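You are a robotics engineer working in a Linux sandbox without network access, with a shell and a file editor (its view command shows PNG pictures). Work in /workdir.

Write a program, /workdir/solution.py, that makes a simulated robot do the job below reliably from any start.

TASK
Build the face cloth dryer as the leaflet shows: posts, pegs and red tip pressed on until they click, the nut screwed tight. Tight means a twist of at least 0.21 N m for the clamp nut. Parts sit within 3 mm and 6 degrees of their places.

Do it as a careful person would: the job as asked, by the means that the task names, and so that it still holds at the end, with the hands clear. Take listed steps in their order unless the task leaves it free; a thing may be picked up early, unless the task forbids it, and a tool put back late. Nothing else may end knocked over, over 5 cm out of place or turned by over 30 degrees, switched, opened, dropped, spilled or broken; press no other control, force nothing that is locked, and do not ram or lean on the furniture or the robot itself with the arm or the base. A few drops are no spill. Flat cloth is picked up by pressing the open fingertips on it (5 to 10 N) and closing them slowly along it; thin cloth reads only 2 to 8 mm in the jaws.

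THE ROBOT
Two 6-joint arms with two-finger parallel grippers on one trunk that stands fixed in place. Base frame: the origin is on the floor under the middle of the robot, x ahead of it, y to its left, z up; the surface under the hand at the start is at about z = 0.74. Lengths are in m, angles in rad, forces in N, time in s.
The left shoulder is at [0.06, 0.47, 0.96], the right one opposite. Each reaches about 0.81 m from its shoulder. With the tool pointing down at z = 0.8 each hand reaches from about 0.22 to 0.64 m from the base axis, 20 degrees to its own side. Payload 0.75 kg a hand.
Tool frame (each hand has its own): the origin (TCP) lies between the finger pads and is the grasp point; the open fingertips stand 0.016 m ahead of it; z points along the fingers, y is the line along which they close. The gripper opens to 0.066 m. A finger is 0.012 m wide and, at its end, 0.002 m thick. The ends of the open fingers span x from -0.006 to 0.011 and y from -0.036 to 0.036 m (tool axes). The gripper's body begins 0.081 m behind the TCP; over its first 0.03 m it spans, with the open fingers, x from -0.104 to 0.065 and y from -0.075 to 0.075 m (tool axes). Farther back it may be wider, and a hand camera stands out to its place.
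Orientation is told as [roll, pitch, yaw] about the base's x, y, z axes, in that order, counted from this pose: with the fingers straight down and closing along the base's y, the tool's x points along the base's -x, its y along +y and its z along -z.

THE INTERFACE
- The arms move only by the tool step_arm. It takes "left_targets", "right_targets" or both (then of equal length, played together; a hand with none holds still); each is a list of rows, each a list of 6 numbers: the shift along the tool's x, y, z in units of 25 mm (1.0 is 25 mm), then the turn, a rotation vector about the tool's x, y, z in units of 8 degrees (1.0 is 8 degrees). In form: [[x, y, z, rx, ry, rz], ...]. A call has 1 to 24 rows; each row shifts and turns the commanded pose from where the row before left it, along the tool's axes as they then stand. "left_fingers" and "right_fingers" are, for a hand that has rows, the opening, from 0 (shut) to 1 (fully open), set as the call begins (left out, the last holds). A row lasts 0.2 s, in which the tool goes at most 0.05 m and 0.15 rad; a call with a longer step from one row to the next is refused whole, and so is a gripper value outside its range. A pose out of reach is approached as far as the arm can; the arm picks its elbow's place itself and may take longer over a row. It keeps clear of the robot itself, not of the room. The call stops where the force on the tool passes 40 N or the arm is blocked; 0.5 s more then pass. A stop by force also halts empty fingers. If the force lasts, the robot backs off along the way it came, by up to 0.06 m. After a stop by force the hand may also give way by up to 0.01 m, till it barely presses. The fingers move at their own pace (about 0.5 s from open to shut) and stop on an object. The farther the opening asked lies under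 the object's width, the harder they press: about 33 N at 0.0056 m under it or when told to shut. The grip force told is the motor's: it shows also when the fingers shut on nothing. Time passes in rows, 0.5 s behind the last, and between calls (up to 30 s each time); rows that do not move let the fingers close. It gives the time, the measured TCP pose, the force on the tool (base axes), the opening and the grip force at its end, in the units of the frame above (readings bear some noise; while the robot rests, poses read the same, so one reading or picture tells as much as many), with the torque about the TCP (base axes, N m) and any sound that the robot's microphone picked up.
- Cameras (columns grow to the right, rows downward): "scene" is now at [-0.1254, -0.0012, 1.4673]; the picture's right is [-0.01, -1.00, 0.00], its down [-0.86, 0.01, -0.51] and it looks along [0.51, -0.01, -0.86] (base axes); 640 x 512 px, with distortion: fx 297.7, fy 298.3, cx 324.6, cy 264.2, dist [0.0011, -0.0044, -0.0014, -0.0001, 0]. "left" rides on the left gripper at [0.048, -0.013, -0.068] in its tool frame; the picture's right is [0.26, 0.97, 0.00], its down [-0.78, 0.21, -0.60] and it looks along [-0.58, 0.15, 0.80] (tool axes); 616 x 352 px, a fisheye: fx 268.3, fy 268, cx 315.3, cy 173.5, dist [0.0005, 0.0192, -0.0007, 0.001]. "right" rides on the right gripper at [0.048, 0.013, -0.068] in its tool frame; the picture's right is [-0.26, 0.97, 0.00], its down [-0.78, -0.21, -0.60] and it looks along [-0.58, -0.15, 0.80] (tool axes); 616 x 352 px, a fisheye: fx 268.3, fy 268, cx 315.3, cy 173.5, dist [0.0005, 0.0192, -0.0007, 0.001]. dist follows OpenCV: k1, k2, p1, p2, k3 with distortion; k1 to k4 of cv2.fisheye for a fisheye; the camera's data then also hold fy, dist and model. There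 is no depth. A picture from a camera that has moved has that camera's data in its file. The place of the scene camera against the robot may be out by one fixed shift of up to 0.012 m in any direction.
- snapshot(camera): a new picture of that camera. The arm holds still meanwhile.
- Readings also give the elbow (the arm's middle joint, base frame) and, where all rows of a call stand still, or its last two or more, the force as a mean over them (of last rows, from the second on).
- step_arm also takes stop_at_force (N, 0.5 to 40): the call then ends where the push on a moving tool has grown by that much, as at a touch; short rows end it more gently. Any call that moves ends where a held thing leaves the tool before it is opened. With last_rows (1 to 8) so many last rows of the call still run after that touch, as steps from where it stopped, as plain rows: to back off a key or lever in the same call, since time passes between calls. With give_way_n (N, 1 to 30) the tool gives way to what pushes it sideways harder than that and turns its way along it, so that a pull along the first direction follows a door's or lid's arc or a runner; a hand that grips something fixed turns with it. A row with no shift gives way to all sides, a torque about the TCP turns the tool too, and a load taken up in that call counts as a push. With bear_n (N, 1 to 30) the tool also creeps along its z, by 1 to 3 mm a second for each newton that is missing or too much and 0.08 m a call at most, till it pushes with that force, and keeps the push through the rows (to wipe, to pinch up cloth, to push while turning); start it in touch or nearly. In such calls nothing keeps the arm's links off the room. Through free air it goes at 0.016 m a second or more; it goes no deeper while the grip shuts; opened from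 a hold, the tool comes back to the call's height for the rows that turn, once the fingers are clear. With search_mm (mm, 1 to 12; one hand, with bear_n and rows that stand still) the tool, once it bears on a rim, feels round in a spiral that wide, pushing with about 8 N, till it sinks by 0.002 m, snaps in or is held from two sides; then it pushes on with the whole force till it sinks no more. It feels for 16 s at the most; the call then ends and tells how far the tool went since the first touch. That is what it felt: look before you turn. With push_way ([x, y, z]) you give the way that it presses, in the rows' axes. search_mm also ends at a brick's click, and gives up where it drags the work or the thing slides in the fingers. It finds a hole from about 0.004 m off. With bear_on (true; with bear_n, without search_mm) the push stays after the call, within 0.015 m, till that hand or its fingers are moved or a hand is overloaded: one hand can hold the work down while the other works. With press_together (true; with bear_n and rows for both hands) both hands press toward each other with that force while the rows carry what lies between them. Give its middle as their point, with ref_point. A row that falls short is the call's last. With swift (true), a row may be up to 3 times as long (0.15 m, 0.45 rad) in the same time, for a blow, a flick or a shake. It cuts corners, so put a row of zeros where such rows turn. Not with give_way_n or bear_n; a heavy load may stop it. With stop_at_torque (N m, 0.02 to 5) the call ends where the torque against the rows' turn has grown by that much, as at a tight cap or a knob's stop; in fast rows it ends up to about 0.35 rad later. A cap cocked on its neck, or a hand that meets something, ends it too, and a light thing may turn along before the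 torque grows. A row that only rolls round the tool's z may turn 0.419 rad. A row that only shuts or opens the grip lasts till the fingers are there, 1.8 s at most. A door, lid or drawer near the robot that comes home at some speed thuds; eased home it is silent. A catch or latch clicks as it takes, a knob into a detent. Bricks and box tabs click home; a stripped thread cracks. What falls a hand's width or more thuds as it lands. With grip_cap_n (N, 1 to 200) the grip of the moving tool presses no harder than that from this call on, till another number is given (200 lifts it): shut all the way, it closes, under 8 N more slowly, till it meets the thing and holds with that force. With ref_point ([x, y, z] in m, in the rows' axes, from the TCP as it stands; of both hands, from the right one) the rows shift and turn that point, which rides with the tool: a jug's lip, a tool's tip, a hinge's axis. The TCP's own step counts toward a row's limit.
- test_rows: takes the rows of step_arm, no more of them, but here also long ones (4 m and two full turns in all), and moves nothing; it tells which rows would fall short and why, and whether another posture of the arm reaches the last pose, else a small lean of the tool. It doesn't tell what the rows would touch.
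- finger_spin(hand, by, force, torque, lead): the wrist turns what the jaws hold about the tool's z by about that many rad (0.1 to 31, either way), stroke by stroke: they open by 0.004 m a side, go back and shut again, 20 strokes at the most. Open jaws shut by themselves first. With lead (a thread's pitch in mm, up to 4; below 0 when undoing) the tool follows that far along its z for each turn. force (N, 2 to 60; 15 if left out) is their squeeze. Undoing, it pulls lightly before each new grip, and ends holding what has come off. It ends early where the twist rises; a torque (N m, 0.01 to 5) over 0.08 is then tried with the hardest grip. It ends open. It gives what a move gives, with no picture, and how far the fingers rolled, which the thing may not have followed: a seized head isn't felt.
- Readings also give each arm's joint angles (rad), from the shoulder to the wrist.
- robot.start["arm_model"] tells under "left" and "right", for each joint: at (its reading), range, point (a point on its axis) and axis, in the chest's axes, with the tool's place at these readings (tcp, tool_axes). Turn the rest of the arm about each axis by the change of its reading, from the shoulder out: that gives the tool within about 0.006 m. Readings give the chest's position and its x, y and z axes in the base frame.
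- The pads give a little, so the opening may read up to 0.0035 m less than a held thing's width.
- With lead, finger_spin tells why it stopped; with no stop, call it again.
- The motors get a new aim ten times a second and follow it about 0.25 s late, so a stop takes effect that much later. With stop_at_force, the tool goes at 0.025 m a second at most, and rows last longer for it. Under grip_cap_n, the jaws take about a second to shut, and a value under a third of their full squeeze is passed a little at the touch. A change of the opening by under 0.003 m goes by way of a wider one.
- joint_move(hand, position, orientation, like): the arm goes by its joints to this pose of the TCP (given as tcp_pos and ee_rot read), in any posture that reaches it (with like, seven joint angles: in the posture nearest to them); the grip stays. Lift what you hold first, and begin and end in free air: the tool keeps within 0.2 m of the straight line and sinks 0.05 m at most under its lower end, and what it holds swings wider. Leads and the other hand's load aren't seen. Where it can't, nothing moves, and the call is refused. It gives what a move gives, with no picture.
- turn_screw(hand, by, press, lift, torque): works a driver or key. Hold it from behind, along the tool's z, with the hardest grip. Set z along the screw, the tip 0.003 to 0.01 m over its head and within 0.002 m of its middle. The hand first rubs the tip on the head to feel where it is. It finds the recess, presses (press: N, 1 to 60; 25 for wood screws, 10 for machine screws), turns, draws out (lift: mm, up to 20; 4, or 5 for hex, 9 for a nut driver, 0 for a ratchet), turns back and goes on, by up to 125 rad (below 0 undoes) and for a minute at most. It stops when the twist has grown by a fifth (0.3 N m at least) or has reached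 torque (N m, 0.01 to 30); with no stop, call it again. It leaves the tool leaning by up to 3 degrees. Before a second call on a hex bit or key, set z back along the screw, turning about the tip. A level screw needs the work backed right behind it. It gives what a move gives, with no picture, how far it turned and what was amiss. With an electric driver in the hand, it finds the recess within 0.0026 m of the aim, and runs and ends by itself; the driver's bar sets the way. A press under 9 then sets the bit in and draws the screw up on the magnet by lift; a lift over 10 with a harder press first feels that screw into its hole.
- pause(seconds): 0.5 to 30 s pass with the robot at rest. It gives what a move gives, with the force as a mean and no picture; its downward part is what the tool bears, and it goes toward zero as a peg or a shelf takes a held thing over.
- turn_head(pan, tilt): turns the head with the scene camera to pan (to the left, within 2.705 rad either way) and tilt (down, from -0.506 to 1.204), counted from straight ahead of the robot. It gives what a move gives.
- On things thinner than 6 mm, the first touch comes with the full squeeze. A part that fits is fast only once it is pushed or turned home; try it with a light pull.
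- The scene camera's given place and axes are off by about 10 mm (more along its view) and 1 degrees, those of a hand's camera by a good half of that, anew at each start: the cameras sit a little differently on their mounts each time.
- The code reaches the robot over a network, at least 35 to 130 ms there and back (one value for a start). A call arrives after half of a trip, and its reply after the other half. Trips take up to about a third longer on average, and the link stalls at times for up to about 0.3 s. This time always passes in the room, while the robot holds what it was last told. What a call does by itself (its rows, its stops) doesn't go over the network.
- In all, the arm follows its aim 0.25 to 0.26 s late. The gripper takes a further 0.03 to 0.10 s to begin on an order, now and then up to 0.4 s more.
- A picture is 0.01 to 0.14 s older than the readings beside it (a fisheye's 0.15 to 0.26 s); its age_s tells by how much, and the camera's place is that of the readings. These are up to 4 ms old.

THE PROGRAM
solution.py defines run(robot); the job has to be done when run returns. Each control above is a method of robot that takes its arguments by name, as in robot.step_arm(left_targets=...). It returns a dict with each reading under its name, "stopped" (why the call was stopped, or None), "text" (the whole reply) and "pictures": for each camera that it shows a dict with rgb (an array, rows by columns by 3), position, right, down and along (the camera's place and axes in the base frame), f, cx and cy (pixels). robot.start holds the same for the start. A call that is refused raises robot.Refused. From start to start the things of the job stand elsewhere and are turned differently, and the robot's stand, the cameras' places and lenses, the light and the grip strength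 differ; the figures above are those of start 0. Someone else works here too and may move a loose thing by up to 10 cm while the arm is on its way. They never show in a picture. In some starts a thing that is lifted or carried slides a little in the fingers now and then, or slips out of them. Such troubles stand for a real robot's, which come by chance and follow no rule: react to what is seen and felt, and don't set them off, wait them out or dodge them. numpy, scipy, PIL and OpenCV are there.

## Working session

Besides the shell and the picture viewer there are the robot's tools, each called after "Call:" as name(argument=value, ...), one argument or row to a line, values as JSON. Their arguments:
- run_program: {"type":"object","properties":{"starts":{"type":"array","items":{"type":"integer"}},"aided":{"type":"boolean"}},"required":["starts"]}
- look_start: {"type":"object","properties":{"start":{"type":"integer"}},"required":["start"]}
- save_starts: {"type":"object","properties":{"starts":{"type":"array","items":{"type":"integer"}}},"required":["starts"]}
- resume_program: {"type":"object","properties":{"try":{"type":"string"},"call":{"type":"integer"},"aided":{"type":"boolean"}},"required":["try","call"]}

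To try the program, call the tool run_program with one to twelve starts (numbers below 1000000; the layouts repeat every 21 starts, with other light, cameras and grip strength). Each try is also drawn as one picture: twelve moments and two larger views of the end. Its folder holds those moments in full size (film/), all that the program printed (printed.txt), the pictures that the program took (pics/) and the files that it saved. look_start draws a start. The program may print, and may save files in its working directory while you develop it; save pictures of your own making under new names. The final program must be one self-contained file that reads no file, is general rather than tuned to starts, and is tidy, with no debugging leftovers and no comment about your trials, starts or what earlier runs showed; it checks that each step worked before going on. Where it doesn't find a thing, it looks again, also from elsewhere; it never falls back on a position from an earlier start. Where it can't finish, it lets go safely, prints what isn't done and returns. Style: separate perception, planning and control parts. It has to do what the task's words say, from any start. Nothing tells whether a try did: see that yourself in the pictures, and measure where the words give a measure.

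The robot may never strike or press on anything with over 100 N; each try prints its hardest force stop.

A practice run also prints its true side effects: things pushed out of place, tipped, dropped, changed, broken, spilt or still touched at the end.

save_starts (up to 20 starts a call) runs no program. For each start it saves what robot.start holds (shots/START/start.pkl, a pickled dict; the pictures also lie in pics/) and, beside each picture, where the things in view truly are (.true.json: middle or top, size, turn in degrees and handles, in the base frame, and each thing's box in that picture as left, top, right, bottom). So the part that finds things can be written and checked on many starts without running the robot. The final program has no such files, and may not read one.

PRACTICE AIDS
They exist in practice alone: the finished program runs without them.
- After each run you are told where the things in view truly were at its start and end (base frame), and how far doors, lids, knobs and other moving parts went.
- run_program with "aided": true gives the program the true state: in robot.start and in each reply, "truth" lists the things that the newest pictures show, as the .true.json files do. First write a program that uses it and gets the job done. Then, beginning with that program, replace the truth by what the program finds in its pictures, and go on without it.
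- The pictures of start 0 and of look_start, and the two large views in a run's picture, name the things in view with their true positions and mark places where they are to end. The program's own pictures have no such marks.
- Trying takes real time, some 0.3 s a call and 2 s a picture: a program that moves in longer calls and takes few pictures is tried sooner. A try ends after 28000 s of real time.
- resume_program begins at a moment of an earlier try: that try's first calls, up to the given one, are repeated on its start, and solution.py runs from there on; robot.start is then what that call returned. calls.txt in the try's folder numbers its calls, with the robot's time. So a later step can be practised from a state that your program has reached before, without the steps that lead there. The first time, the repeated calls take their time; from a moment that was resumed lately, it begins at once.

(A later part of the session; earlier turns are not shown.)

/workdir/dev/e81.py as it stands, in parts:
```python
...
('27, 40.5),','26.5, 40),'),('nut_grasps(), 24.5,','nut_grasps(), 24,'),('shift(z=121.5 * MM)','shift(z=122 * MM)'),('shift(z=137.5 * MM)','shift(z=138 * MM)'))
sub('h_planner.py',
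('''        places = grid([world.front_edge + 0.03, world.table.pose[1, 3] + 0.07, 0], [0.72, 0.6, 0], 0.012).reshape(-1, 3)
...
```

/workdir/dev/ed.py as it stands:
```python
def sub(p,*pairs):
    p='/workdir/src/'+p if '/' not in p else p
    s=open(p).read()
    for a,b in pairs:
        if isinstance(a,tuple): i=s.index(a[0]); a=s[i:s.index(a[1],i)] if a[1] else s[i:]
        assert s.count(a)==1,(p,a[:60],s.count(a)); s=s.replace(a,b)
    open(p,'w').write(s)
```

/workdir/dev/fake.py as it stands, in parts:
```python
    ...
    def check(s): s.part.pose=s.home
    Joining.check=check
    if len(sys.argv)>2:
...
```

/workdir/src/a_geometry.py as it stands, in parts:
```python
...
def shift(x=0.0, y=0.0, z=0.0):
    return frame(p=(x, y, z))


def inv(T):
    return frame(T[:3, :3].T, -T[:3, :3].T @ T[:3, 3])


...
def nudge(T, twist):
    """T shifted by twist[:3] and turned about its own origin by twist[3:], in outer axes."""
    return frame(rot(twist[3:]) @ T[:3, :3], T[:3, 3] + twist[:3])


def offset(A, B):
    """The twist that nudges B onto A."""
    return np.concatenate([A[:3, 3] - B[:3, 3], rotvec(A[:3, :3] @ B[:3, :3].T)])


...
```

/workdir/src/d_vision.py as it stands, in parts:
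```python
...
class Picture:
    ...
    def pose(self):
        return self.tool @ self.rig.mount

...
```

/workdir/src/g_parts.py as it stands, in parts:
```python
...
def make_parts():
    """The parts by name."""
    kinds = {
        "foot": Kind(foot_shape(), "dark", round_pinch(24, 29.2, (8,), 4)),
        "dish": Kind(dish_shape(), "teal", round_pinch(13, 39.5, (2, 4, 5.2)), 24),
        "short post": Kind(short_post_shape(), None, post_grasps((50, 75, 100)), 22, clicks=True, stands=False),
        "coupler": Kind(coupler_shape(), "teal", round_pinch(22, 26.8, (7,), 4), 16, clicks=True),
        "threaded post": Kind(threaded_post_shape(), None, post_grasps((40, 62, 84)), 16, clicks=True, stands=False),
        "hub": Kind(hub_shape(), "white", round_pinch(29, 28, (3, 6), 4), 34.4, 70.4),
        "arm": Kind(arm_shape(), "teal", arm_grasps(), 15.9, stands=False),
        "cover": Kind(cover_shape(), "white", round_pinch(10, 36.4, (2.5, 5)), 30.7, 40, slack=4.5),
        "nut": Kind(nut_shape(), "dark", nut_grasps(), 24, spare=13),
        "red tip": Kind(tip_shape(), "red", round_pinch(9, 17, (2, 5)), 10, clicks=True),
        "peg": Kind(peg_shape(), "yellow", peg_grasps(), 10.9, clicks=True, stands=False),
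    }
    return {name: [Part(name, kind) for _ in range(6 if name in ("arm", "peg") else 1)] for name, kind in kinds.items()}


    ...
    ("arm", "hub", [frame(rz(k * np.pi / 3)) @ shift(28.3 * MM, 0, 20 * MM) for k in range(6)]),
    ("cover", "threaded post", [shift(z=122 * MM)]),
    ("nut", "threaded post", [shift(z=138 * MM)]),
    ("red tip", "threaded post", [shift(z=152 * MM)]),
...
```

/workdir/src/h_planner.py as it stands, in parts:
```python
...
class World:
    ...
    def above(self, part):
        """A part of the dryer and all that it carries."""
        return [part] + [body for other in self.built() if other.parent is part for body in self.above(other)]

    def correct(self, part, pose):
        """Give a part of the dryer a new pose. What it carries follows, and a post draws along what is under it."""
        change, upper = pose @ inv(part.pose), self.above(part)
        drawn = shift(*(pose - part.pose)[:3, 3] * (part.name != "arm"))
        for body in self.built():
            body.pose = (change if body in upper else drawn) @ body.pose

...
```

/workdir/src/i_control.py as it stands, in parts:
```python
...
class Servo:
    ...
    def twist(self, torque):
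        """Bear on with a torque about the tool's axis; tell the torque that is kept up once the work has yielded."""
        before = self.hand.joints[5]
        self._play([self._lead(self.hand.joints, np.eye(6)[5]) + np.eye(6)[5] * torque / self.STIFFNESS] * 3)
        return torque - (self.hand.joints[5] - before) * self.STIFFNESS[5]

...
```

```bash
cd /workdir/dev; sed -i 's/    Joining.check=check/    Joining.check=check; Joining.inside=True/' fake.py; sed -i 's/shift(z=122 \* MM)/shift(z=122.6 * MM)/; s/shift(z=138 \* MM)/shift(z=138.6 * MM)/; s/(2.5, 5)), 30.7, 40, slack=4.5)/(2.5, 5)), 30.1, 39.4, slack=4)/; s/nut_grasps(), 24, spare=13/nut_grasps(), 23.4, spare=13/' ../src/g_parts.py; time python fake.py 024_start2 few; grep "!!" ../v/fake.txt | head; tail -3 ../v/fake.txt
```

```text
missing []
[684s]   slow 2.8703518284272542 [0, 0, 0]
[684s]   slow 2.8703518284272542 [0, 0, 0]
[684s]   slow 2.8703518284272542 [0, 0, 0]
Traceback (most recent call last):
  File "/workdir/dev/fake.py", line 51, in <module>
    B.PATIENCE=4; B.scout.search_missing('dish'); B.build(); print(R.t,[(n,len(p)) for n,p in W.open_steps()])
                                                  ~~~~~~~^^
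  File "/workdir/src/k_task.py", line 318, in build
    if not self.next_step():
           ~~~~~~~~~~~~~~^^
  File "/workdir/src/k_task.py", line 281, in next_step
    self.add(*world.open_steps()[0])
    ~~~~~~~~^^^^^^^^^^^^^^^^^^^^^^^^
  File "/workdir/src/k_task.py", line 267, in add
    (Screwing if name == "nut" else Joining)(self, hand, places).run()
    ~~~~~~~~~~~~~~~~~~~~~~~~~~~~~~~~~~~~~~~~~~~~~~~~~~~~~~~~~~~~~~~~^^
  File "/workdir/src/k_task.py", line 504, in run
    self.fasten()
    ~~~~~~~~~~~^^
  File "/workdir/src/k_task.py", line 585, in fasten
    self.regrip()
    ~~~~~~~~~~~^^
  File "/workdir/src/k_task.py", line 549, in regrip
    if not self.look(self.pictures(), spread([1, 1, 3], [1.5, 1.5, 1])):
           ~~~~~~~~~^^^^^^^^^^^^^^^^^^^^^^^^^^^^^^^^^^^^^^^^^^^^^^^^^^^
  File "/workdir/src/k_task.py", line 379, in look
    guide = together([post, hub] if hub.parent and self.parent in (post, hub) else [self.parent])
  File "/workdir/src/d_vision.py", line 227, in together
    shape.include(body.shape, inv(bodies[0].pose) @ body.pose)
    ~~~~~~~~~~~~~^^^^^^^^^^^^^^^^^^^^^^^^^^^^^^^^^^^^^^^^^^^^^
  File "/workdir/src/a_geometry.py", line 227, in include
    self.solid(corners / MM, at)
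    ~~~~~~~~~~^^^^^^^^^^^^^^^^^^
  File "/workdir/src/a_geometry.py", line 174, in solid
    self.planes.append(np.unique(np.vstack([ConvexHull(corners).equations, box]).round(7) + 0.0, axis=0))
                                            ~~~~~~~~~~^^^^^^^^^
  File "scipy/spatial/_qhull.pyx", line 2492, in scipy.spatial._qhull.ConvexHull.__init__
  File "scipy/spatial/_qhull.pyx", line 356, in scipy.spatial._qhull._Qhull.__init__
scipy.spatial._qhull.QhullError: QH6154 Qhull precision error: Initial simplex is flat (facet 1 is coplanar with the interior point)

While executing:  | qhull i Qt
Options selected for Qhull 2020.2.r 2020/08/31:
  run-id 816680206  incidence  Qtriangulate  _pre-merge  _zero-centrum
  _max-width 0.0011  Error-roundoff 6.5e-19  _one-merge 4.6e-18
  _near-inside 2.3e-17  Visible-distance 1.3e-18  U-max-coplanar 1.3e-18
  Width-outside 2.6e-18  _wide-facet 7.8e-18  _maxoutside 5.2e-18

precision problems (corrected unless 'Q0' or an error)
      4 degenerate hyperplanes recomputed with gaussian elimination

The input to qhull appears to be less than 3 dimensional, or a
computation has overflowed.

Qhull could not construct a clearly convex simplex from points:
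- p5(v4): 9e-05 -0.00032 -4.3e-05
- p6(v3): -4.3e-05 0.00015 2.1e-05
- p10(v2): 0.00015 -0.00053 -7.2e-05
- p7(v1): -0.00016 0.00055 7.6e-05

The center point is coplanar with a facet, or a vertex is coplanar
with a neighboring facet.  The maximum round off error for
computing distances is 6.5e-19.  The center point, facets and distances
to the center point are as follows:

center point 9.796e-06 -3.433e-05 -4.714e-06

facet p6 p10 p7 distance= -7.5e-20
facet p5 p10 p7 distance= -1e-19
facet p5 p6 p7 distance= -1.7e-19
facet p5 p6 p10 distance= -2.6e-19

These points either have a maximum or minimum x-coordinate, or
they maximize the determinant for k coordinates.  Trial points
are first selected from points that maximize a coordinate.

The min and max coordinates for each dimension are:
  0:  -0.0001573  0.0001494  difference= 0.0003067
  1:  -0.0005266  0.0005542  difference= 0.001081
  2:  -7.224e-05  7.604e-05  difference= 0.0001483

If the input should be full dimensional, you have several options that
may determine an initial simplex:
  - use 'QJ'  to joggle the input and make it full dimensional
  - use 'QbB' to scale the points to the unit cube
  - use 'QR0' to randomly rotate the input for different maximum points
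  - use 'Qs'  to search all points for the initial simplex
  - use 'En'  to specify a maximum roundoff error less than 6.5e-19.
  - trace execution with 'T3' to see the determinant for each point.

If the input is lower dimensional:
  - use 'QJ' to joggle the input and make it full dimensional
  - use 'Qbk:0Bk:0' to delete coordinate k from the input.  You should
    pick the coordinate with the least range.  The hull will have the
    correct topology.
  - determine the flat containing the points, rotate the points
    into a coordinate plane, and delete the other coordinates.
  - add one or more points to make the input full dimensional.


real	1m19.460s
user	1m18.816s
sys	0m0.542s
```

```bash
cd /workdir/dev; python - <<'E'
from ed import sub
sub('h_planner.py',('''        change, upper = pose @ inv(part.pose), self.above(part)
        drawn = shift(*(pose - part.pose)[:3, 3] * (part.name != "arm"))
''','''        twist, upper = offset(pose, part.pose), self.above(part)
        change = nudge(shift(*part.pose[:3, 3]), twist) @ shift(*-part.pose[:3, 3])
        drawn = shift(*twist[:3] * (part.name != "arm"))
'''))
E
grep -n "^def nudge" -A8 ../src/a_geometry.py;  grep -n "^def offset" -A5 ../src/a_geometry.py; sed -i 's/    Joining.check=check;/    tg=Screwing.tighten; Screwing.tighten=lambda s:tg(s) or True; B.scout.measure_crown=lambda p:together(W.above(W.parts["threaded post"][0]))\n    Joining.check=check;/' fake.py;  time python fake.py 024_start2 few 2>&1 | tail; grep "!!" ../v/fake.txt | head; tail -3 ../v/fake.txt
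```

```text
82:def nudge(T, twist):
83-    """T shifted by twist[:3] and turned about its own origin by twist[3:], in outer axes."""
84-    return frame(rot(twist[3:]) @ T[:3, :3], T[:3, 3] + twist[:3])
85-
86-
87-def offset(A, B):
88-    """The twist that nudges B onto A."""
89-    return np.concatenate([A[:3, 3] - B[:3, 3], rotvec(A[:3, :3] @ B[:3, :3].T)])
90-
87:def offset(A, B):
88-    """The twist that nudges B onto A."""
89-    return np.concatenate([A[:3, 3] - B[:3, 3], rotvec(A[:3, :3] @ B[:3, :3].T)])
90-
91-
92-def raised(T, height):
missing []
695.4000000000004 []
[695s] !! the dryer is built
[681s]   push  4 [-0.7 -0.   0.4 -0.1  1.   0.1]
[684s]   push  4 [ -0.4  -0.1 -10.6  -0.    1.1   0. ]
[695s] !! the dryer is built
real	1m31.578s
user	1m30.920s
sys	0m0.444s
```

```bash
cd /workdir; cat solution.py; ls; ls runs | tail -8; wc -l src/*.py; cat dev/harness.py; cat dev/go.sh
```

```text
import sys; sys.path.insert(0,'/workdir/dev')
from harness import *
def run(robot):
    stages(robot, few=True, limit=1400)
dev
pics
runs
shots
solution.py
src
start0
v
024_start2
024_start4
024_start5
024_start6
025_start2
025_start4
025_start5
025_start6
   345 src/a_geometry.py
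    72 src/b_kinematics.py
   179 src/c_shapes.py
   484 src/d_vision.py
   291 src/e_search.py
   182 src/f_clearance.py
   162 src/g_parts.py
   390 src/h_planner.py
   314 src/i_control.py
   220 src/j_scout.py
   595 src/k_task.py
  3234 total
"""dev: runs the Builder with logging, checkpoints and resume"""
import sys; sys.path.insert(0,'/workdir/dev')
import os; os.environ['OPENBLAS_NUM_THREADS']='1'
import core, traceback
from core import *
cv2.setNumThreads(1)
class Counter(Log):
    n=0; B=None
    def __getattr__(s,name):
        f=Log.__getattr__(s,name)
        def g(**k):
            s.n+=1; r=f(**k)
            if s.B: pickle.dump((s.n,[(v.aim,v.aim_known) for v in s.B.servos.values()]),s._a); s._a.flush()
            return r
        return g
def state(B):
    W=B.world; parts=[p for ps in W.parts.values() for p in ps]
    return dict(parts=[(p.name,p.pose,parts.index(p.parent) if p.parent else None,p.seat,p.failures) for p in parts],flags=(W.surveyed,W.foot_placed),bias=[list(B.link.biases[h]) for h in W.hands],
        fix=[b.pose for b in (W.table,W.board,W.rack,W.leaflet)],edge=W.front_edge,
        hands=[(h.rig.nominal_mount,h.rig.chain.shoulder,h.rig.errors,h.rig.white,parts.index(h.load) if h.load else None,h.grip,h.width,B.servos[h].aim,B.servos[h].aim_known,h.joints,h.opening) for h in W.hands])
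def restore(B,S):
    W=B.world; parts=[p for ps in W.parts.values() for p in ps]
    for p,(n,T,par,seat,f) in zip(parts,S['parts']): p.pose,p.parent,p.seat,p.failures=T,None if par is None else parts[par],seat,f
    for b,T in zip((W.table,W.board,W.rack,W.leaflet),S['fix']): b.pose=T
    W.set_table(W.table.pose); W.surveyed,W.foot_placed=S.get('flags',(True,True))
    for h,b in zip(W.hands,S.get('bias',[])): B.link.biases[h]=list(b)
    for h,x in zip(W.hands,S['hands']):
        h.rig.nominal_mount,h.rig.chain.shoulder,h.rig.errors,h.rig.white,l,h.grip,h.width,B.servos[h].aim,B.servos[h].aim_known,h.joints,h.opening=x; h.load=None if l is None else parts[l]
        B.scout.lenses[h].refresh()
class Fake:
    Refused=Exception
    def __init__(s,start): s.start=start
def offline(d,tag):
    S=pickle.load(open(f'{d}/ck_{tag}.pkl','rb')); B=Builder(Fake(S['start'])); restore(B,S); return B
def begin(robot,ck=None):
    robot=Counter(robot); out=open('notes.txt','w',buffering=1)
    core.note=lambda *w:print('[%d %.0fs %.0fc]'%(robot.n,robot.last['time'],time.process_time()),*w,file=out)
    core.print=lambda *w,**k:core.note('!!',*w)
    S=ck and pickle.load(open(ck,'rb'))
    if S: robot.start=S['start']; robot.n=S['n']
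    open('n0','w').write(str(robot.n)); B=Builder(robot)
    if S: restore(B,S)
    robot.B=B; robot._a=open('aims.pkl','wb')
    def save(tag): pickle.dump(dict(state(B),start=robot.start,n=robot.n),open(f'ck_{tag}.pkl','wb')); core.note('CHECK',tag)
    B.save=save; fits=open('fits.pkl','wb'); m=B.scout.measure
    def measure(pictures,doubts,**k):
        before=state(B); r=m(pictures,doubts,**k); parts=[p for ps in B.world.parts.values() for p in ps]
        pickle.dump(dict(n=robot.n,before=before,after=state(B),doubts={parts.index(b.members[0]):c for b,c in doubts.items()},groups={parts.index(b.members[0]):([parts.index(m) for m in b.members],b.pose) for b in doubts if b not in parts},k=k,pics=[([h.rig for h in B.world.hands].index(p.rig),p.joints_read,p.opening,p.jitter) for p in pictures],r=r),fits); fits.flush(); return r
    B.scout.measure=measure
    return B
class Halt(Exception): pass
def stages(robot,ck=None,until=None,limit=2600,skip=(),few=False):
    """run the job from a checkpoint, saving one after each step"""
    B=begin(robot,ck); W=B.world; step=B.next_step; core.STEPS[:]=[s for s in STEPS if s[0] not in skip]
    if few:
        core.STEPS[5]=('arm','hub',STEPS[5][2][::3]); o=W.open_steps
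        W.open_steps=lambda:[(n,q) for n,p in o() for q in [[x for x in p if n!='peg' or x[0].parent]] if q]
    def next_step():
        if B.link.reading['time']>limit: raise Halt('time')
        name='survey' if not W.surveyed else 'foot' if not W.foot_placed else W.open_steps()[0][0] if W.open_steps() else None
        try: r=step()
        except Trouble: B.save('trouble%d'%B.link.robot.n); raise
        if name:
            tag=name.replace(' ','')+(str(sum(p.parent is not None for p in W.parts[name])) if name not in ('survey','foot') else ''); B.save(tag)
            if tag==until: raise Halt('until')
        return r
    B.next_step=next_step
    try: B.build()
    except Halt as e: core.note('HALT',e)
    except Exception: core.note(traceback.format_exc()); print(traceback.format_exc()[-200:])
    print('open:',[(n,len(p)) for n,p in W.open_steps()][:2])
    return B
#!/bin/bash
# go.sh RUN TAG UNTIL : dev solution that resumes from a checkpoint; prints the call number
if [ "$1" = "-" ]; then ck=None; else d=$(ls -d /workdir/runs/$1* | head -1); ck="'$d/ck_$2.pkl'"; echo $(basename $d) $(grep "CHECK $2\$" $d/notes.txt | cut -d' ' -f1); fi
u=None; [ -n "$3" ] && u="'$3'"
cat > /workdir/solution.py <<F
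import sys; sys.path.insert(0,'/workdir/dev')
from harness import *
def run(robot):
    stages(robot,$ck,$u)
F
```

```bash
cd /workdir; cat src/k_task.py
```

```text
# ======================================================================
# The job
# ======================================================================

def note(*words):
    print(*words)


def in_lane(part, lane):
    return part.kind.cloud.room(part.pose[None], lane, 9 * MM)[0] < 8 * MM


class Builder:
    PATIENCE = 12

    def __init__(self, robot):
        self.rng = np.random.default_rng(0)
        self.world = World(make_hands(robot.start))
        self.link = Link(robot, self.world.hands)
        self.planner = Planner(self.world, self.rng)
        self.mover = Mover(self.link, self.world, self.rng)
        self.scout = Scout(self.link, self.world, self.planner, self.mover, self.rng)
        self.servos = self.mover.servos

    # ---- taking, handing over and putting down

    def close_on(self, hand, part, grip, width, gap, approach=None, span=None):
        """Bring the open fingers from where they hover to a grip, or askew of it to straddle a wider span, and shut them."""
        approach, span = (grip, width) if approach is None else (approach, span)
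        servo, goal = self.servos[hand], part.pose @ approach
        try:
            for back, step, tolerance in ((12, 12, [1.2, 1.2, 3]), (0, 5, [1.8, 1.8, 1.3])):
                if servo.line(goal @ shift(z=-back * MM), step * MM, span + 2 * gap if back else None):
                    raise Trouble(f"the fingers are blocked on their way to the {part.name}")
                servo.settle(goal @ shift(z=-back * MM), np.array(tolerance) * MM, 2)
            x, y, z = (inv(goal) @ hand.tool)[:3, 3]
            servo.fingers(0)
            note("  grip", part.name, hand.name, "miss", np.round([x / MM, y / MM, z / MM], 1), "width %.1f/%.1f" % (hand.opening / MM, width / MM))
            if not width - 5 * MM < hand.opening < span + 3.5 * MM:
                raise Trouble(f"the fingers missed the {part.name}")
        except Trouble:
            part.failures += 1
            servo.fingers(max(span, hand.opening) + 2 * gap)
            servo.line(hand.tool @ shift(z=-self.planner.HOVER))
            raise
        hand.load, hand.grip, hand.width = part, grip @ shift(x, 0, z), width

    def let_go(self, hand, gap=Kind.GAP):
        servo, hand.load = self.servos[hand], None
        servo.fingers(hand.width + 2 * gap)
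        servo.line(hand.tool @ shift(z=-self.planner.BACK - 5 * MM))

    def take(self, part, choices, i):
        """Close on a part that lies on the table; False if it was not where it had been seen."""
        hand = choices.hand
        approach, span, _, index = (column[i] for column in part.kind.approaches)
        part.pose = expected = choices.poses[i]
        hover = expected @ approach @ shift(z=-self.planner.HOVER)
        q, narrow = hand.nearest(hover, choices.postures[i]), span + 2 * choices.gaps[i]
        roomy = gripper_room(hover[None], WIDE_OPEN, self.world.obstacles())[0] > 7 * MM
        self.mover.make_room(hand, [q, choices.postures[i]])
        self.mover.travel(hand, q, WIDE_OPEN if roomy else narrow)
        share, = self.scout.measure([self.link.picture(hand)], {part: spread([3, 3, 1], [3, 3, 4])}, reconsider=True)
        note("  look", part.name, "%.2f" % share, np.round(offset(part.pose, expected) / ([MM] * 3 + [DEG] * 3), 1))
        if share < self.scout.PLAIN - 0.08 * part.doubts:
            part.pose, part.doubts = expected, part.doubts + 1
            if part.colour:
                part.lose()
            raise Trouble(f"the {part.name} is not where it was seen")
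        if part.shape.differs(part.pose, expected):
            return False
        self.close_on(hand, part, part.kind.grips[index], part.kind.widths[index], choices.gaps[i], approach, span)
        return True

    def pick(self, part, choices, i):
        if not self.take(part, choices, i):
            return None
        hand = choices.hand
        self.servos[hand].line(raised(hand.tool, self.planner.LIFT + 3 * MM))
        return hand

    def put_down(self, hand, poses):
        """Put the held part down in one of these poses or, failing that, on a free place."""
        part, servo = hand.load, self.servos[hand]
        near = islice(self.planner.handy_spots(part, hand, self.world.foot.middle), 25)
        while True:
            choice = self.planner.placings(hand, part, poses, joining=False, held=True) if len(poses) else None
            if choice and np.isfinite(choice.costs[0]):
                break
            poses = next(near, None)
            if poses is None:
                raise Trouble(f"there is no place for the {part.name}")
        q = hand.nearest(raised(choice.poses[0], self.planner.LIFT) @ hand.grip, choice.postures[0])
        self.mover.make_room(hand, [q, choice.postures[0]])
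        self.mover.travel(hand, q)
        servo.line(raised(choice.poses[0], 7 * MM) @ hand.grip)
        servo.line(raised(choice.poses[0], -2 * MM) @ hand.grip, step=3 * MM)
        rested = shift(*(part.middle - apply(choice.poses[0], part.shape.middle)) * [1, 1, 0]) @ choice.poses[0]
        self.let_go(hand, choice.gaps[0])
        part.pose = rested
        if self.scout.measure([self.link.picture(hand)], {part: spread([4, 4, 1], [3, 3, 6])})[0] < self.scout.SURE:
            part.pose = rested

    def hand_over(self, giver, costs, copies):
        """Pass the held part to the other hand, in the cheapest of its grips that both arms can meet for."""
        part, taker = giver.load, giver.other
        kind = part.kind
        for i in varied(kind.grips, costs, 8):
            grip = kind.shape.copies[copies[i]] @ kind.grips[i]
            meeting = self.planner.meeting(giver, grip)
            if meeting:
                break
        else:
            raise Trouble(f"the hands cannot meet to pass the {part.name}")
        self.mover.make_room(giver, [meeting[0]])
        self.mover.travel(giver, meeting[0])
        hover = taker.nearest(part.pose @ grip @ shift(z=-self.planner.HOVER), meeting[1])
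        self.mover.travel(taker, hover, 50 * MM, may_send_away=False)
        pictures = [self.link.picture(giver), self.link.picture(taker)]
        before = part.pose
        share, = self.scout.measure(pictures, {part: held_doubt(giver) + spread(2.5, 0.5)}, anchor=1, reconsider=True)
        note("  meet", part.name, "%.2f" % share, np.round(offset(part.pose, before) / ([MM] * 3 + [DEG] * 3), 1))
        giver.grip = inv(part.pose) @ giver.tool
        if part.shape.differs(part.pose, before) and np.linalg.norm(offset(part.pose, before)[3:]) > 0.4:
            return giver
        part.pose = part.pose @ kind.shape.copies[copies[i]]
        giver.grip = inv(part.pose) @ giver.tool
        self.close_on(taker, part, kind.grips[i], kind.widths[i], kind.GAP)
        self.let_go(giver)
        return taker

    def fetch(self, parts, places):
        """Get one of these like parts into a hand, in a grip that is fit for joining it at one of the places."""
        planner, kind = self.planner, parts[0].kind
        goals = [parent.pose @ seat for parent, seat in places]
        levels = planner.prospects(parts[0], goals)
        hand, handovers = next((hand for hand in self.world.hands if hand.load), None), 0
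        for _ in range(10):
            if not hand:
                known = [part for part in parts if part.pose is not None and not part.parent]
                if not known:
                    raise Trouble(f"no {parts[0].name} is to be found")
                cost, part, choices, i = planner.best_pick(known, levels[-1])
                note(" pick", parts[0].name, "%.2f" % cost, choices and choices.hand.name,
                     [[round(float(level[h].min()), 2) for h in self.world.hands] for level in levels])
                if kind.stands and cost > planner.REGRASP + 0.5:
                    if self.ferry(known[0], levels[0], cost):
                        continue
                if not np.isfinite(cost):
                    raise Trouble(f"there is no way to take the {parts[0].name}")
                hand, handovers = self.pick(part, choices, i), 0
                continue
            direct = planner.placings(hand, hand.load, goals, joining=True, held=True).costs[0]
            if kind.stands:
                return hand
            costs, copies = planner.partners(kind, hand.grip, hand.width)
            costs = costs + planner.HANDOVER + kind.weakness + levels[1 if handovers % 3 == 0 else 0][hand.other]
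            note("  direct %.2f handover %.2f" % (direct, costs.min()))
            if np.isfinite(direct) and direct <= costs.min() + 0.2:
                return hand
            hand, handovers = self.hand_over(hand, costs, copies), handovers + 1
        raise Trouble(f"the {parts[0].name} could not be brought into a good grip")

    def move(self, part, poses, choices, i):
        hand = self.pick(part, choices, i)
        if hand:
            self.put_down(hand, poses)

    def ferry(self, part, onward, direct_cost=np.inf):
        """Move a part to where it is easier to take, if that is worth it."""
        for cost, poses in self.planner.ferry_spots(part, onward):
            first, choices, i = self.planner.best_move(part, poses)
            note("  ferry %.2f + %.2f" % (first, cost))
            if 0.5 * first + self.planner.REGRASP + cost < direct_cost:
                self.move(part, poses, choices, i)
                return True
        return False

    # ---- making room for the dryer

    def tidy(self, part, dryer, lane):
        """Move a part if it lies in the foot's lane or if the dryer would be in the way of taking it."""
        world, planner, kind = self.world, self.planner, part.kind
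        anyhow = onward = {hand: np.zeros(len(kind.grips)) for hand in world.hands}
        with world.imagining(dryer, part.name):
            if kind.stands:
                onward = planner.prospects(part, [dryer[part.name][0].pose])[0]
        for _ in range(4):
            if part.pose is None:
                return
            with world.imagining(dryer, part.name):
                later = planner.best_pick([part], onward)[0] - min(costs.min() for costs in onward.values())
            if not in_lane(part, lane) and (later < 1 or later < planner.best_pick([part], anyhow)[0] + 0.7):
                return
            note(" tidy", part.name, part.middle, "lane" if in_lane(part, lane) else "later %.1f" % later)
            receiver = min(world.hands, key=lambda hand: onward[hand].min() + 10 * np.linalg.norm(part.middle - hand.shoulder))
            best = (np.inf,)
            for poses in islice(planner.handy_spots(part, receiver, dryer["foot"][0].middle, lane), 8):
                with world.imagining(dryer, part.name):
                    if not kind.stands or planner.best_pick([part], onward, poses)[0] < 2:
                        best = min(best, (*planner.best_move(part, poses), poses), key=lambda option: option[0])
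                if best[0] < 1:
                    break
            if np.isfinite(best[0]):
                hand = self.pick(part, *best[1:3])
                if hand:
                    with world.imagining(dryer, part.name):
                        choice = planner.placings(hand, part, best[3], joining=False, held=True)
                    self.put_down(hand, choice.poses[:1] if np.isfinite(choice.costs[0]) else best[3])
            elif not self.ferry(part, {receiver: anyhow[receiver], receiver.other: anyhow[receiver] + np.inf}):
                return

    def place_foot(self):
        """Slide the foot to where both hands can work on it, once the way is clear."""
        world, foot = self.world, self.world.foot
        for attempt in range(7):
            site = self.planner.foot_site() if attempt < 6 else foot.pose[:3, 3]
            note("site", site, "from", foot.pose[:3, 3], [round(float(np.linalg.norm((site - h.shoulder)[:2])), 3) for h in world.hands])
            way = (site - foot.pose[:3, 3]) * [1, 1, 0]
            lane = [foot.moved(shift(*way * share) @ foot.pose) for share in np.linspace(0.1, 1, 10)]
            there = np.linalg.norm(way) < 5 * MM
            if there or not attempt or any(in_lane(part, lane) for part in world.loose()):
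                for part in world.loose():
                    self.tidy(part, world.finished(site), lane)
            if there:
                return
            if not any(in_lane(part, lane) for part in world.loose()):
                self.slide_foot(way)

    def slide_foot(self, way):
        foot, best = self.world.foot, (np.inf,)
        for hand in self.world.hands:
            choices = self.planner.pickings(hand, foot)
            costs, postures = choices.costs + foot.kind.flaws, choices.postures
            for share in np.linspace(0.1, 1, 10):
                ends = shift(*way * share) @ choices.poses @ foot.kind.grips
                postures, before = hand.nearest(ends, postures), postures
                costs += np.where(np.abs(postures - before).max(1) < 0.4, 0.15 * hand.strain(postures), np.inf)
            costs += np.where(gripper_room(ends, WIDE_OPEN, self.world.obstacles(foot)) > 5 * MM, 0, np.inf)
            best = min(best, (costs.min(), choices, costs.argmin()), key=lambda option: option[0])
        if not np.isfinite(best[0]):
            raise Trouble("no hand can slide the foot")
        if not self.take(foot, *best[1:]):
            return
        hand = best[1].hand
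        servo, goal, level = self.servos[hand], shift(*way) @ hand.tool, foot.pose
        try:
            servo.line(goal)
            for force in np.arange(4, 22, 1.5):
                left = (goal - hand.tool)[:3, 3] * [1, 1, 0]
                if left @ unit(way) < 3 * MM or servo.press(foot.middle, force * unit([way] * 2), unit([left] * 2), goal):
                    break
            servo.relax()
        finally:
            self.let_go(hand, 8 * MM)
            foot.pose = shift(*(foot.pose[:2, 3] - level[:2, 3])) @ level
        share, = self.scout.measure([self.link.picture(hand)], {foot: spread([5, 5, 0.5], [0.2, 0.2, 12])})
        note("  foot %.2f" % share, foot.pose[:3, 3])

    # ---- joining

    def add(self, name, places):
        """Join one more part of this name at one of the places."""
        hand = self.fetch(self.world.parts[name], places)
        (Screwing if name == "nut" else Joining)(self, hand, places).run()

    # ---- the whole job

    def next_step(self):
        """Do the next thing that the leaflet asks for; False if there is none."""
        world = self.world
        if not world.surveyed:
            self.scout.survey()
            world.surveyed = True
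        elif not world.foot_placed:
            self.place_foot()
            world.foot_placed = True
        elif world.open_steps():
            self.add(*world.open_steps()[0])
        else:
            return False
        return True

    def recover(self, troubles):
        """Put down what is not wanted or keeps failing in its present grip, and look for what is missing."""
        world = self.world
        if world.surveyed and world.open_steps():
            wanted = world.open_steps()[0][0] if world.foot_placed else "foot"
            for hand in world.hands:
                if hand.load and (hand.load.name != wanted or troubles % 3 == 0):
                    self.put_down(hand, [])
            self.scout.search_missing(wanted)
            if world.foot.pose is None:
                raise Trouble("the foot is not to be found")

    def finish(self):
        """Leave the hands empty and clear, and tell what is not done."""
        world = self.world
        for hand in sorted(world.hands, key=lambda hand: not hand.load):
            try:
                if hand.load:
                    self.put_down(hand, [])
                self.mover.rest(hand)
            except Trouble as trouble:
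                print(f"the {hand.name} arm stays where it is:", trouble)
        undone = [f"{name} ({len(places)} to go)" for name, places in world.open_steps()]
        undone += [part.fault for part in world.built() if part.fault]
        print("not done: " + ", ".join(undone) if undone else "the dryer is built")

    def build(self):
        troubles = 0
        while troubles < self.PATIENCE:
            try:
                if troubles:
                    self.recover(troubles)
                if not self.next_step():
                    break
                troubles = 0
            except Trouble as trouble:
                print("trying again:", trouble)
                troubles += 1
        self.finish()


def fmt(twist):
    return np.round(twist / ([MM] * 3 + [DEG] * 3), 1)


class Joining:
    """Puts the part that a hand holds on its seat, while the other hand watches."""

    PECKS = np.array([[0, 0], [0, 0], [1, 0], [-1, 0], [0, 1], [0, -1], [2, 0], [-2, 0]]) * 1.2 * MM

    def __init__(self, builder, hand, places):
        self.builder, self.hand, self.part, self.servo = builder, hand, hand.load, builder.servos[hand]
        self.kind, self.world, self.link = self.part.kind, builder.world, builder.link
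        self.choice = builder.planner.placings(hand, self.part, [parent.pose @ seat for parent, seat in places], joining=True, held=True)
        if not np.isfinite(self.choice.costs[0]):
            raise Trouble(f"the {self.part.name} cannot be joined in this grip")
        self.parent = places[self.choice.which[0]][0]
        self.seat = inv(self.parent.pose) @ self.choice.poses[0]
        self.watched, self.clicks, self.aside = False, self.link.clicks, np.zeros(2)

    @property
    def home(self):
        return self.parent.pose @ self.seat

    def tool_at(self, height):
        return self.home @ shift(*self.aside, height) @ self.hand.grip

    def astray(self):
        """The twist from the seat to the part, in the seat's axes."""
        return offset(inv(self.home) @ self.part.pose, np.eye(4))

    @property
    def fast(self):
        return self.link.clicks > self.clicks

    @property
    def inside(self):
        astray = self.astray()
        return np.linalg.norm(astray[:2]) < 4 * MM and astray[2] < self.kind.entry - 3 * MM

    @property
    def done(self):
        return self.fast if self.kind.clicks else self.astray()[2] < self.kind.slack

    # ---- looking

    def pictures(self):
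        return [self.link.picture(eye) for eye in (self.hand, self.hand.other)[:1 + self.watched]]

    def look(self, pictures, doubt):
        """Measure the part and its counterpart against each other; tell whether both are confirmed."""
        hand, part = self.hand, self.part
        post, hub = (self.world.parts[name][0] for name in ("threaded post", "hub"))
        guide = together([post, hub] if hub.parent and self.parent in (post, hub) else [self.parent])
        before, was = part.pose, guide.pose
        shares = self.builder.scout.measure(pictures, {part: doubt, guide: spread([2.5, 2.5, 2], [0.8, 0.8, 3])})
        seen = min(shares[:1 + self.watched]) > Scout.SURE
        moved = offset(part.pose, before)
        if seen:
            self.world.correct(guide.members[0], guide.pose)
        else:
            part.pose = before
        if hand.load:
            hand.grip = inv(part.pose) @ hand.tool
        note("  joint", np.round(shares, 2), fmt(moved), fmt(offset(guide.pose, was)), "astray", fmt(self.astray()))
        return seen

    def confirm(self, pictures=None):
        """Look at the held part, and once more with wider doubts if that does not do."""
        pictures, doubt = pictures or self.pictures(), held_doubt(self.hand)
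        if not (self.look(pictures, doubt) or self.look(pictures, 9 * doubt)):
            raise Trouble(f"the {self.part.name} and the {self.parent.name} are not seen as expected")
        if np.linalg.norm(self.astray()[3:]) > 25 * DEG:
            raise Trouble(f"the {self.part.name} has turned in the fingers")

    def check(self):
        """Look for the part in its joint, once the fingers are off it."""
        part, pictures = self.part, self.pictures()
        guesses = [part.pose] * (part.pose is not None) + [self.home @ shift(z=self.kind.entry * share) for share in (0.1, 0.6, 1)]
        for part.pose in guesses:
            if self.look(pictures, spread([2, 2, 4], [2, 2, 4])) and np.linalg.norm(self.astray()[:2]) < 4 * MM:
                break
        else:
            part.pose = self.home
            if not self.fast:
                part.lose()
                raise Trouble(f"the {part.name} is not on its seat")
        note("  RESULT", part.name, "clicks", self.link.clicks - self.clicks, fmt(self.astray()))

    # ---- moving

    def sweep(self):
        """The postures that the arm takes at work, with the first at the joint's mouth and the last well over it."""
        return [self.hand.nearest(T, self.choice.postures[0]) for T in
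                (self.tool_at(self.kind.entry), self.tool_at(0), self.tool_at(0) @ shift(z=-Planner.BACK),
                 self.tool_at(self.kind.lift))]

    def approach(self):
        hand, mover, postures = self.hand, self.builder.mover, self.sweep()
        mover.make_room(hand, postures)
        mover.travel(hand, postures[-1])
        points = apply(self.home, grid([-0.006, -0.006, 0.004], [0.006, 0.006, self.kind.entry + 0.016], 0.012).reshape(-1, 3))
        self.watched = self.builder.scout.watch(hand.other, points, hand, postures)
        pictures = self.pictures()
        if self.parent.name == "arm":
            self.builder.scout.measure_crown(pictures)
        self.confirm(pictures)

    def hover(self, height, tolerance):
        """Come to a height over the seat, centred to within the tolerance."""
        self.servo.settle(self.tool_at(height), np.array([tolerance, tolerance, 2 * MM]), 4, inv(self.hand.grip)[:3, 3])

    def push(self, height, force):
        """Bear toward a height over the seat while the push leans round in a circle, so that the bevels guide the part."""
        around, axes = np.vstack([np.c_[regular(10, 1.0), np.zeros(10)], np.zeros((2, 3))]), self.home[:3, :3].T
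        forces = min(0.3 * force, 2.5) * around - force * EZ
        self.servo.press(self.part.pose[:3, 3], forces @ axes, (around - EZ) @ axes, self.tool_at(height))
        note("  push %2d" % force, fmt(self.astray()))

    def enter(self):
        """Set the part on the mouth of the joint and push; tell whether it went in."""
        entry = self.kind.entry
        self.hover(entry + 3.5 * MM, 0.8 * MM)
        note("  hover  ", fmt(self.astray()), np.round(self.aside / MM, 1))
        self.servo.touch(self.tool_at(entry - 2 * MM), np.array([0.5, 0.5, 1.5]) * MM, inv(self.hand.grip)[:3, 3])
        note("  touch  ", fmt(self.astray()))
        for force in (4, 8):
            self.push(entry - 2 * MM, force)
            if self.fast or self.astray()[2] < entry - 4 * MM:
                return True
        return False

    def insert(self):
        """Try where the joint is seen, then round about; most of all along the line of sight, where pictures tell least."""
        kind, eye = self.kind, self.hand.other if self.watched else self.hand
        if kind.clear > kind.entry:
            self.servo.line(self.tool_at(kind.clear + 8 * MM))
            self.confirm()
            self.hover(kind.clear + 4 * MM, 1.2 * MM)
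        x, y, _ = apply(inv(self.home), (eye.tool @ eye.rig.mount)[:3, 3])
        for self.aside in self.PECKS @ rz(np.arctan2(y, x))[:2, :2].T:
            self.servo.line(self.tool_at(kind.entry + 7 * MM))
            self.confirm()
            if self.enter():
                return
        raise Trouble(f"the {self.part.name} does not go in")

    def drive(self, forces=(4, 8, 13, 19, 26)):
        """Push the part down to its seat, harder only where it sticks, and on till it clicks if it is one that does."""
        level = 0
        for _ in range(10):
            height = self.astray()[2]
            self.push(max(height - 6 * MM, 0), forces[level])
            if self.fast if self.kind.clicks else level and self.astray()[2] < 2 * MM:
                break
            level += self.astray()[2] > height - 1.5 * MM or self.astray()[2] < 3 * MM
            if level == len(forces):
                break
        self.servo.relax()

    def fasten(self):
        """Drive the part home; if no click tells that it is, see where it has got to, for it may slide in the fingers."""
        for _ in range(2):
            self.drive()
            if self.fast:
                return
            self.confirm()
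            if not self.inside:
                raise Trouble(f"the {self.part.name} has missed its joint")
            if self.done:
                return

    def run(self):
        builder, hand, part, gap = self.builder, self.hand, self.part, self.choice.gaps[0]
        self.approach()
        for attempt in range(4):
            try:
                builder.close_on(hand, part, hand.grip, hand.width, gap) if attempt else self.insert()
                self.fasten()
            except Trouble as trouble:
                if hand.load and not (self.fast or self.inside):
                    self.servo.line(raised(hand.tool, self.kind.lift - self.astray()[2]))
                    raise
                print(trouble)
            builder.let_go(hand, gap)
            self.check()
            if self.done:
                break
        else:
            part.fault = f"the {part.name} is not surely home"
        part.parent, part.seat = self.parent, self.seat
        if part.name == "hub":
            self.parent.pose = part.pose @ inv(self.seat)


class Screwing(Joining):
    """Sets the nut on its thread, runs it down with a light grip and turns it tight with a firm one."""

    TIGHT, TORQUE = 0.26, 0.33
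    LIGHT_GRIP, FULL_GRIP = 10, 200
    fast = done = False

    def sweep(self):
        postures = super().sweep()
        return postures[:1] + [q + [0, 0, 0, 0, 0, roll] for q in postures[:2] for roll in np.arange(1, 8) * np.pi / 4] + postures[1:]

    def roll_range(self):
        """How far the wrist can roll back and on from where it is."""
        rolls, q = np.arange(0, 3.0, 0.05), self.hand.joints
        free = np.isfinite(self.hand.strain(np.c_[np.tile(q[:5] + [0, 0, 0, 0, 0.02], (len(rolls), 1)), rolls]))
        return np.array([-1, 1]) * rolls[free].max(initial=1.0) - q[5]

    def bear(self):
        down = -self.home[None, :3, 2].repeat(2, 0)
        self.servo.press(self.part.pose[:3, 3], 3 * down, down)

    def regrip(self):
        """Let go, roll back, look, and take the nut lightly with the wrist's axis on the rod's."""
        hand, part, servo = self.hand, self.part, self.servo
        servo.relax()
        hand.load = None
        servo.fingers(hand.width + 16 * MM)
        servo.roll(self.roll_range()[0])
        if not self.look(self.pictures(), spread([1, 1, 3], [1.5, 1.5, 1])):
            raise Trouble("the nut is not seen on its thread")
        upright = turn_onto(hand.tool[:3, 2], -self.home[:3, 2]) @ hand.tool[:3, :3]
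        tip = EZ * FINGERTIP[2]
        goal = frame(upright, apply(self.home, EZ * (self.astray()[2] + 4.5 * MM))) @ shift(*-tip)
        servo.settle(goal, np.array([0.8, 0.8, 1.3]) * MM, 4, tip)
        servo.fingers(0, grip_cap_n=self.LIGHT_GRIP)
        note("  regrip", fmt(offset(goal, hand.tool)), "%.1f" % (hand.opening / MM))
        hand.load, hand.grip = part, inv(part.pose) @ hand.tool

    def tighten(self):
        """Turn slowly with a firm grip; tell whether the nut then withstands the torque."""
        self.servo.fingers(0, grip_cap_n=self.FULL_GRIP)
        for _ in range(4):
            if self.roll_range()[1] > 0.6 and self.servo.roll(0.5, 0.025, stop_at_torque=self.TORQUE):
                for _ in range(5):
                    kept = self.servo.twist(self.TORQUE)
                    note("  twist %.3f" % kept, self.hand.joints[5], self.link.reading[self.hand.name + "_wrist_torque"])
                    if kept > self.TIGHT:
                        return True
            note("  slow", self.hand.joints[5], self.link.reading[self.hand.name + "_wrist_torque"])
        return False

    def fasten(self):
        hand, servo = self.hand, self.servo
        if not self.fast:
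            self.drive((4, 8))
        try:
            for stroke in range(14):
                self.bear()
                self.fast = True
                stopped = servo.roll(self.roll_range()[1], stop_at_torque=0.15)
                note("  STROKE", stroke, stopped, hand.joints[5], fmt(self.astray()), self.link.reading[hand.name + "_wrist_torque"])
                self.done = bool(stopped) and self.astray()[2] < 5.5 * MM and self.tighten()
                if self.done:
                    break
                self.regrip()
            servo.relax()
        finally:
            servo.fingers(hand.width + 2 * Kind.GAP, grip_cap_n=self.FULL_GRIP)
            hand.load = None
        for arm in self.world.parts["arm"]:
            arm.pose = arm.parent.pose @ arm.seat if arm.parent else arm.pose


def run(robot):
    Builder(robot).build()
```

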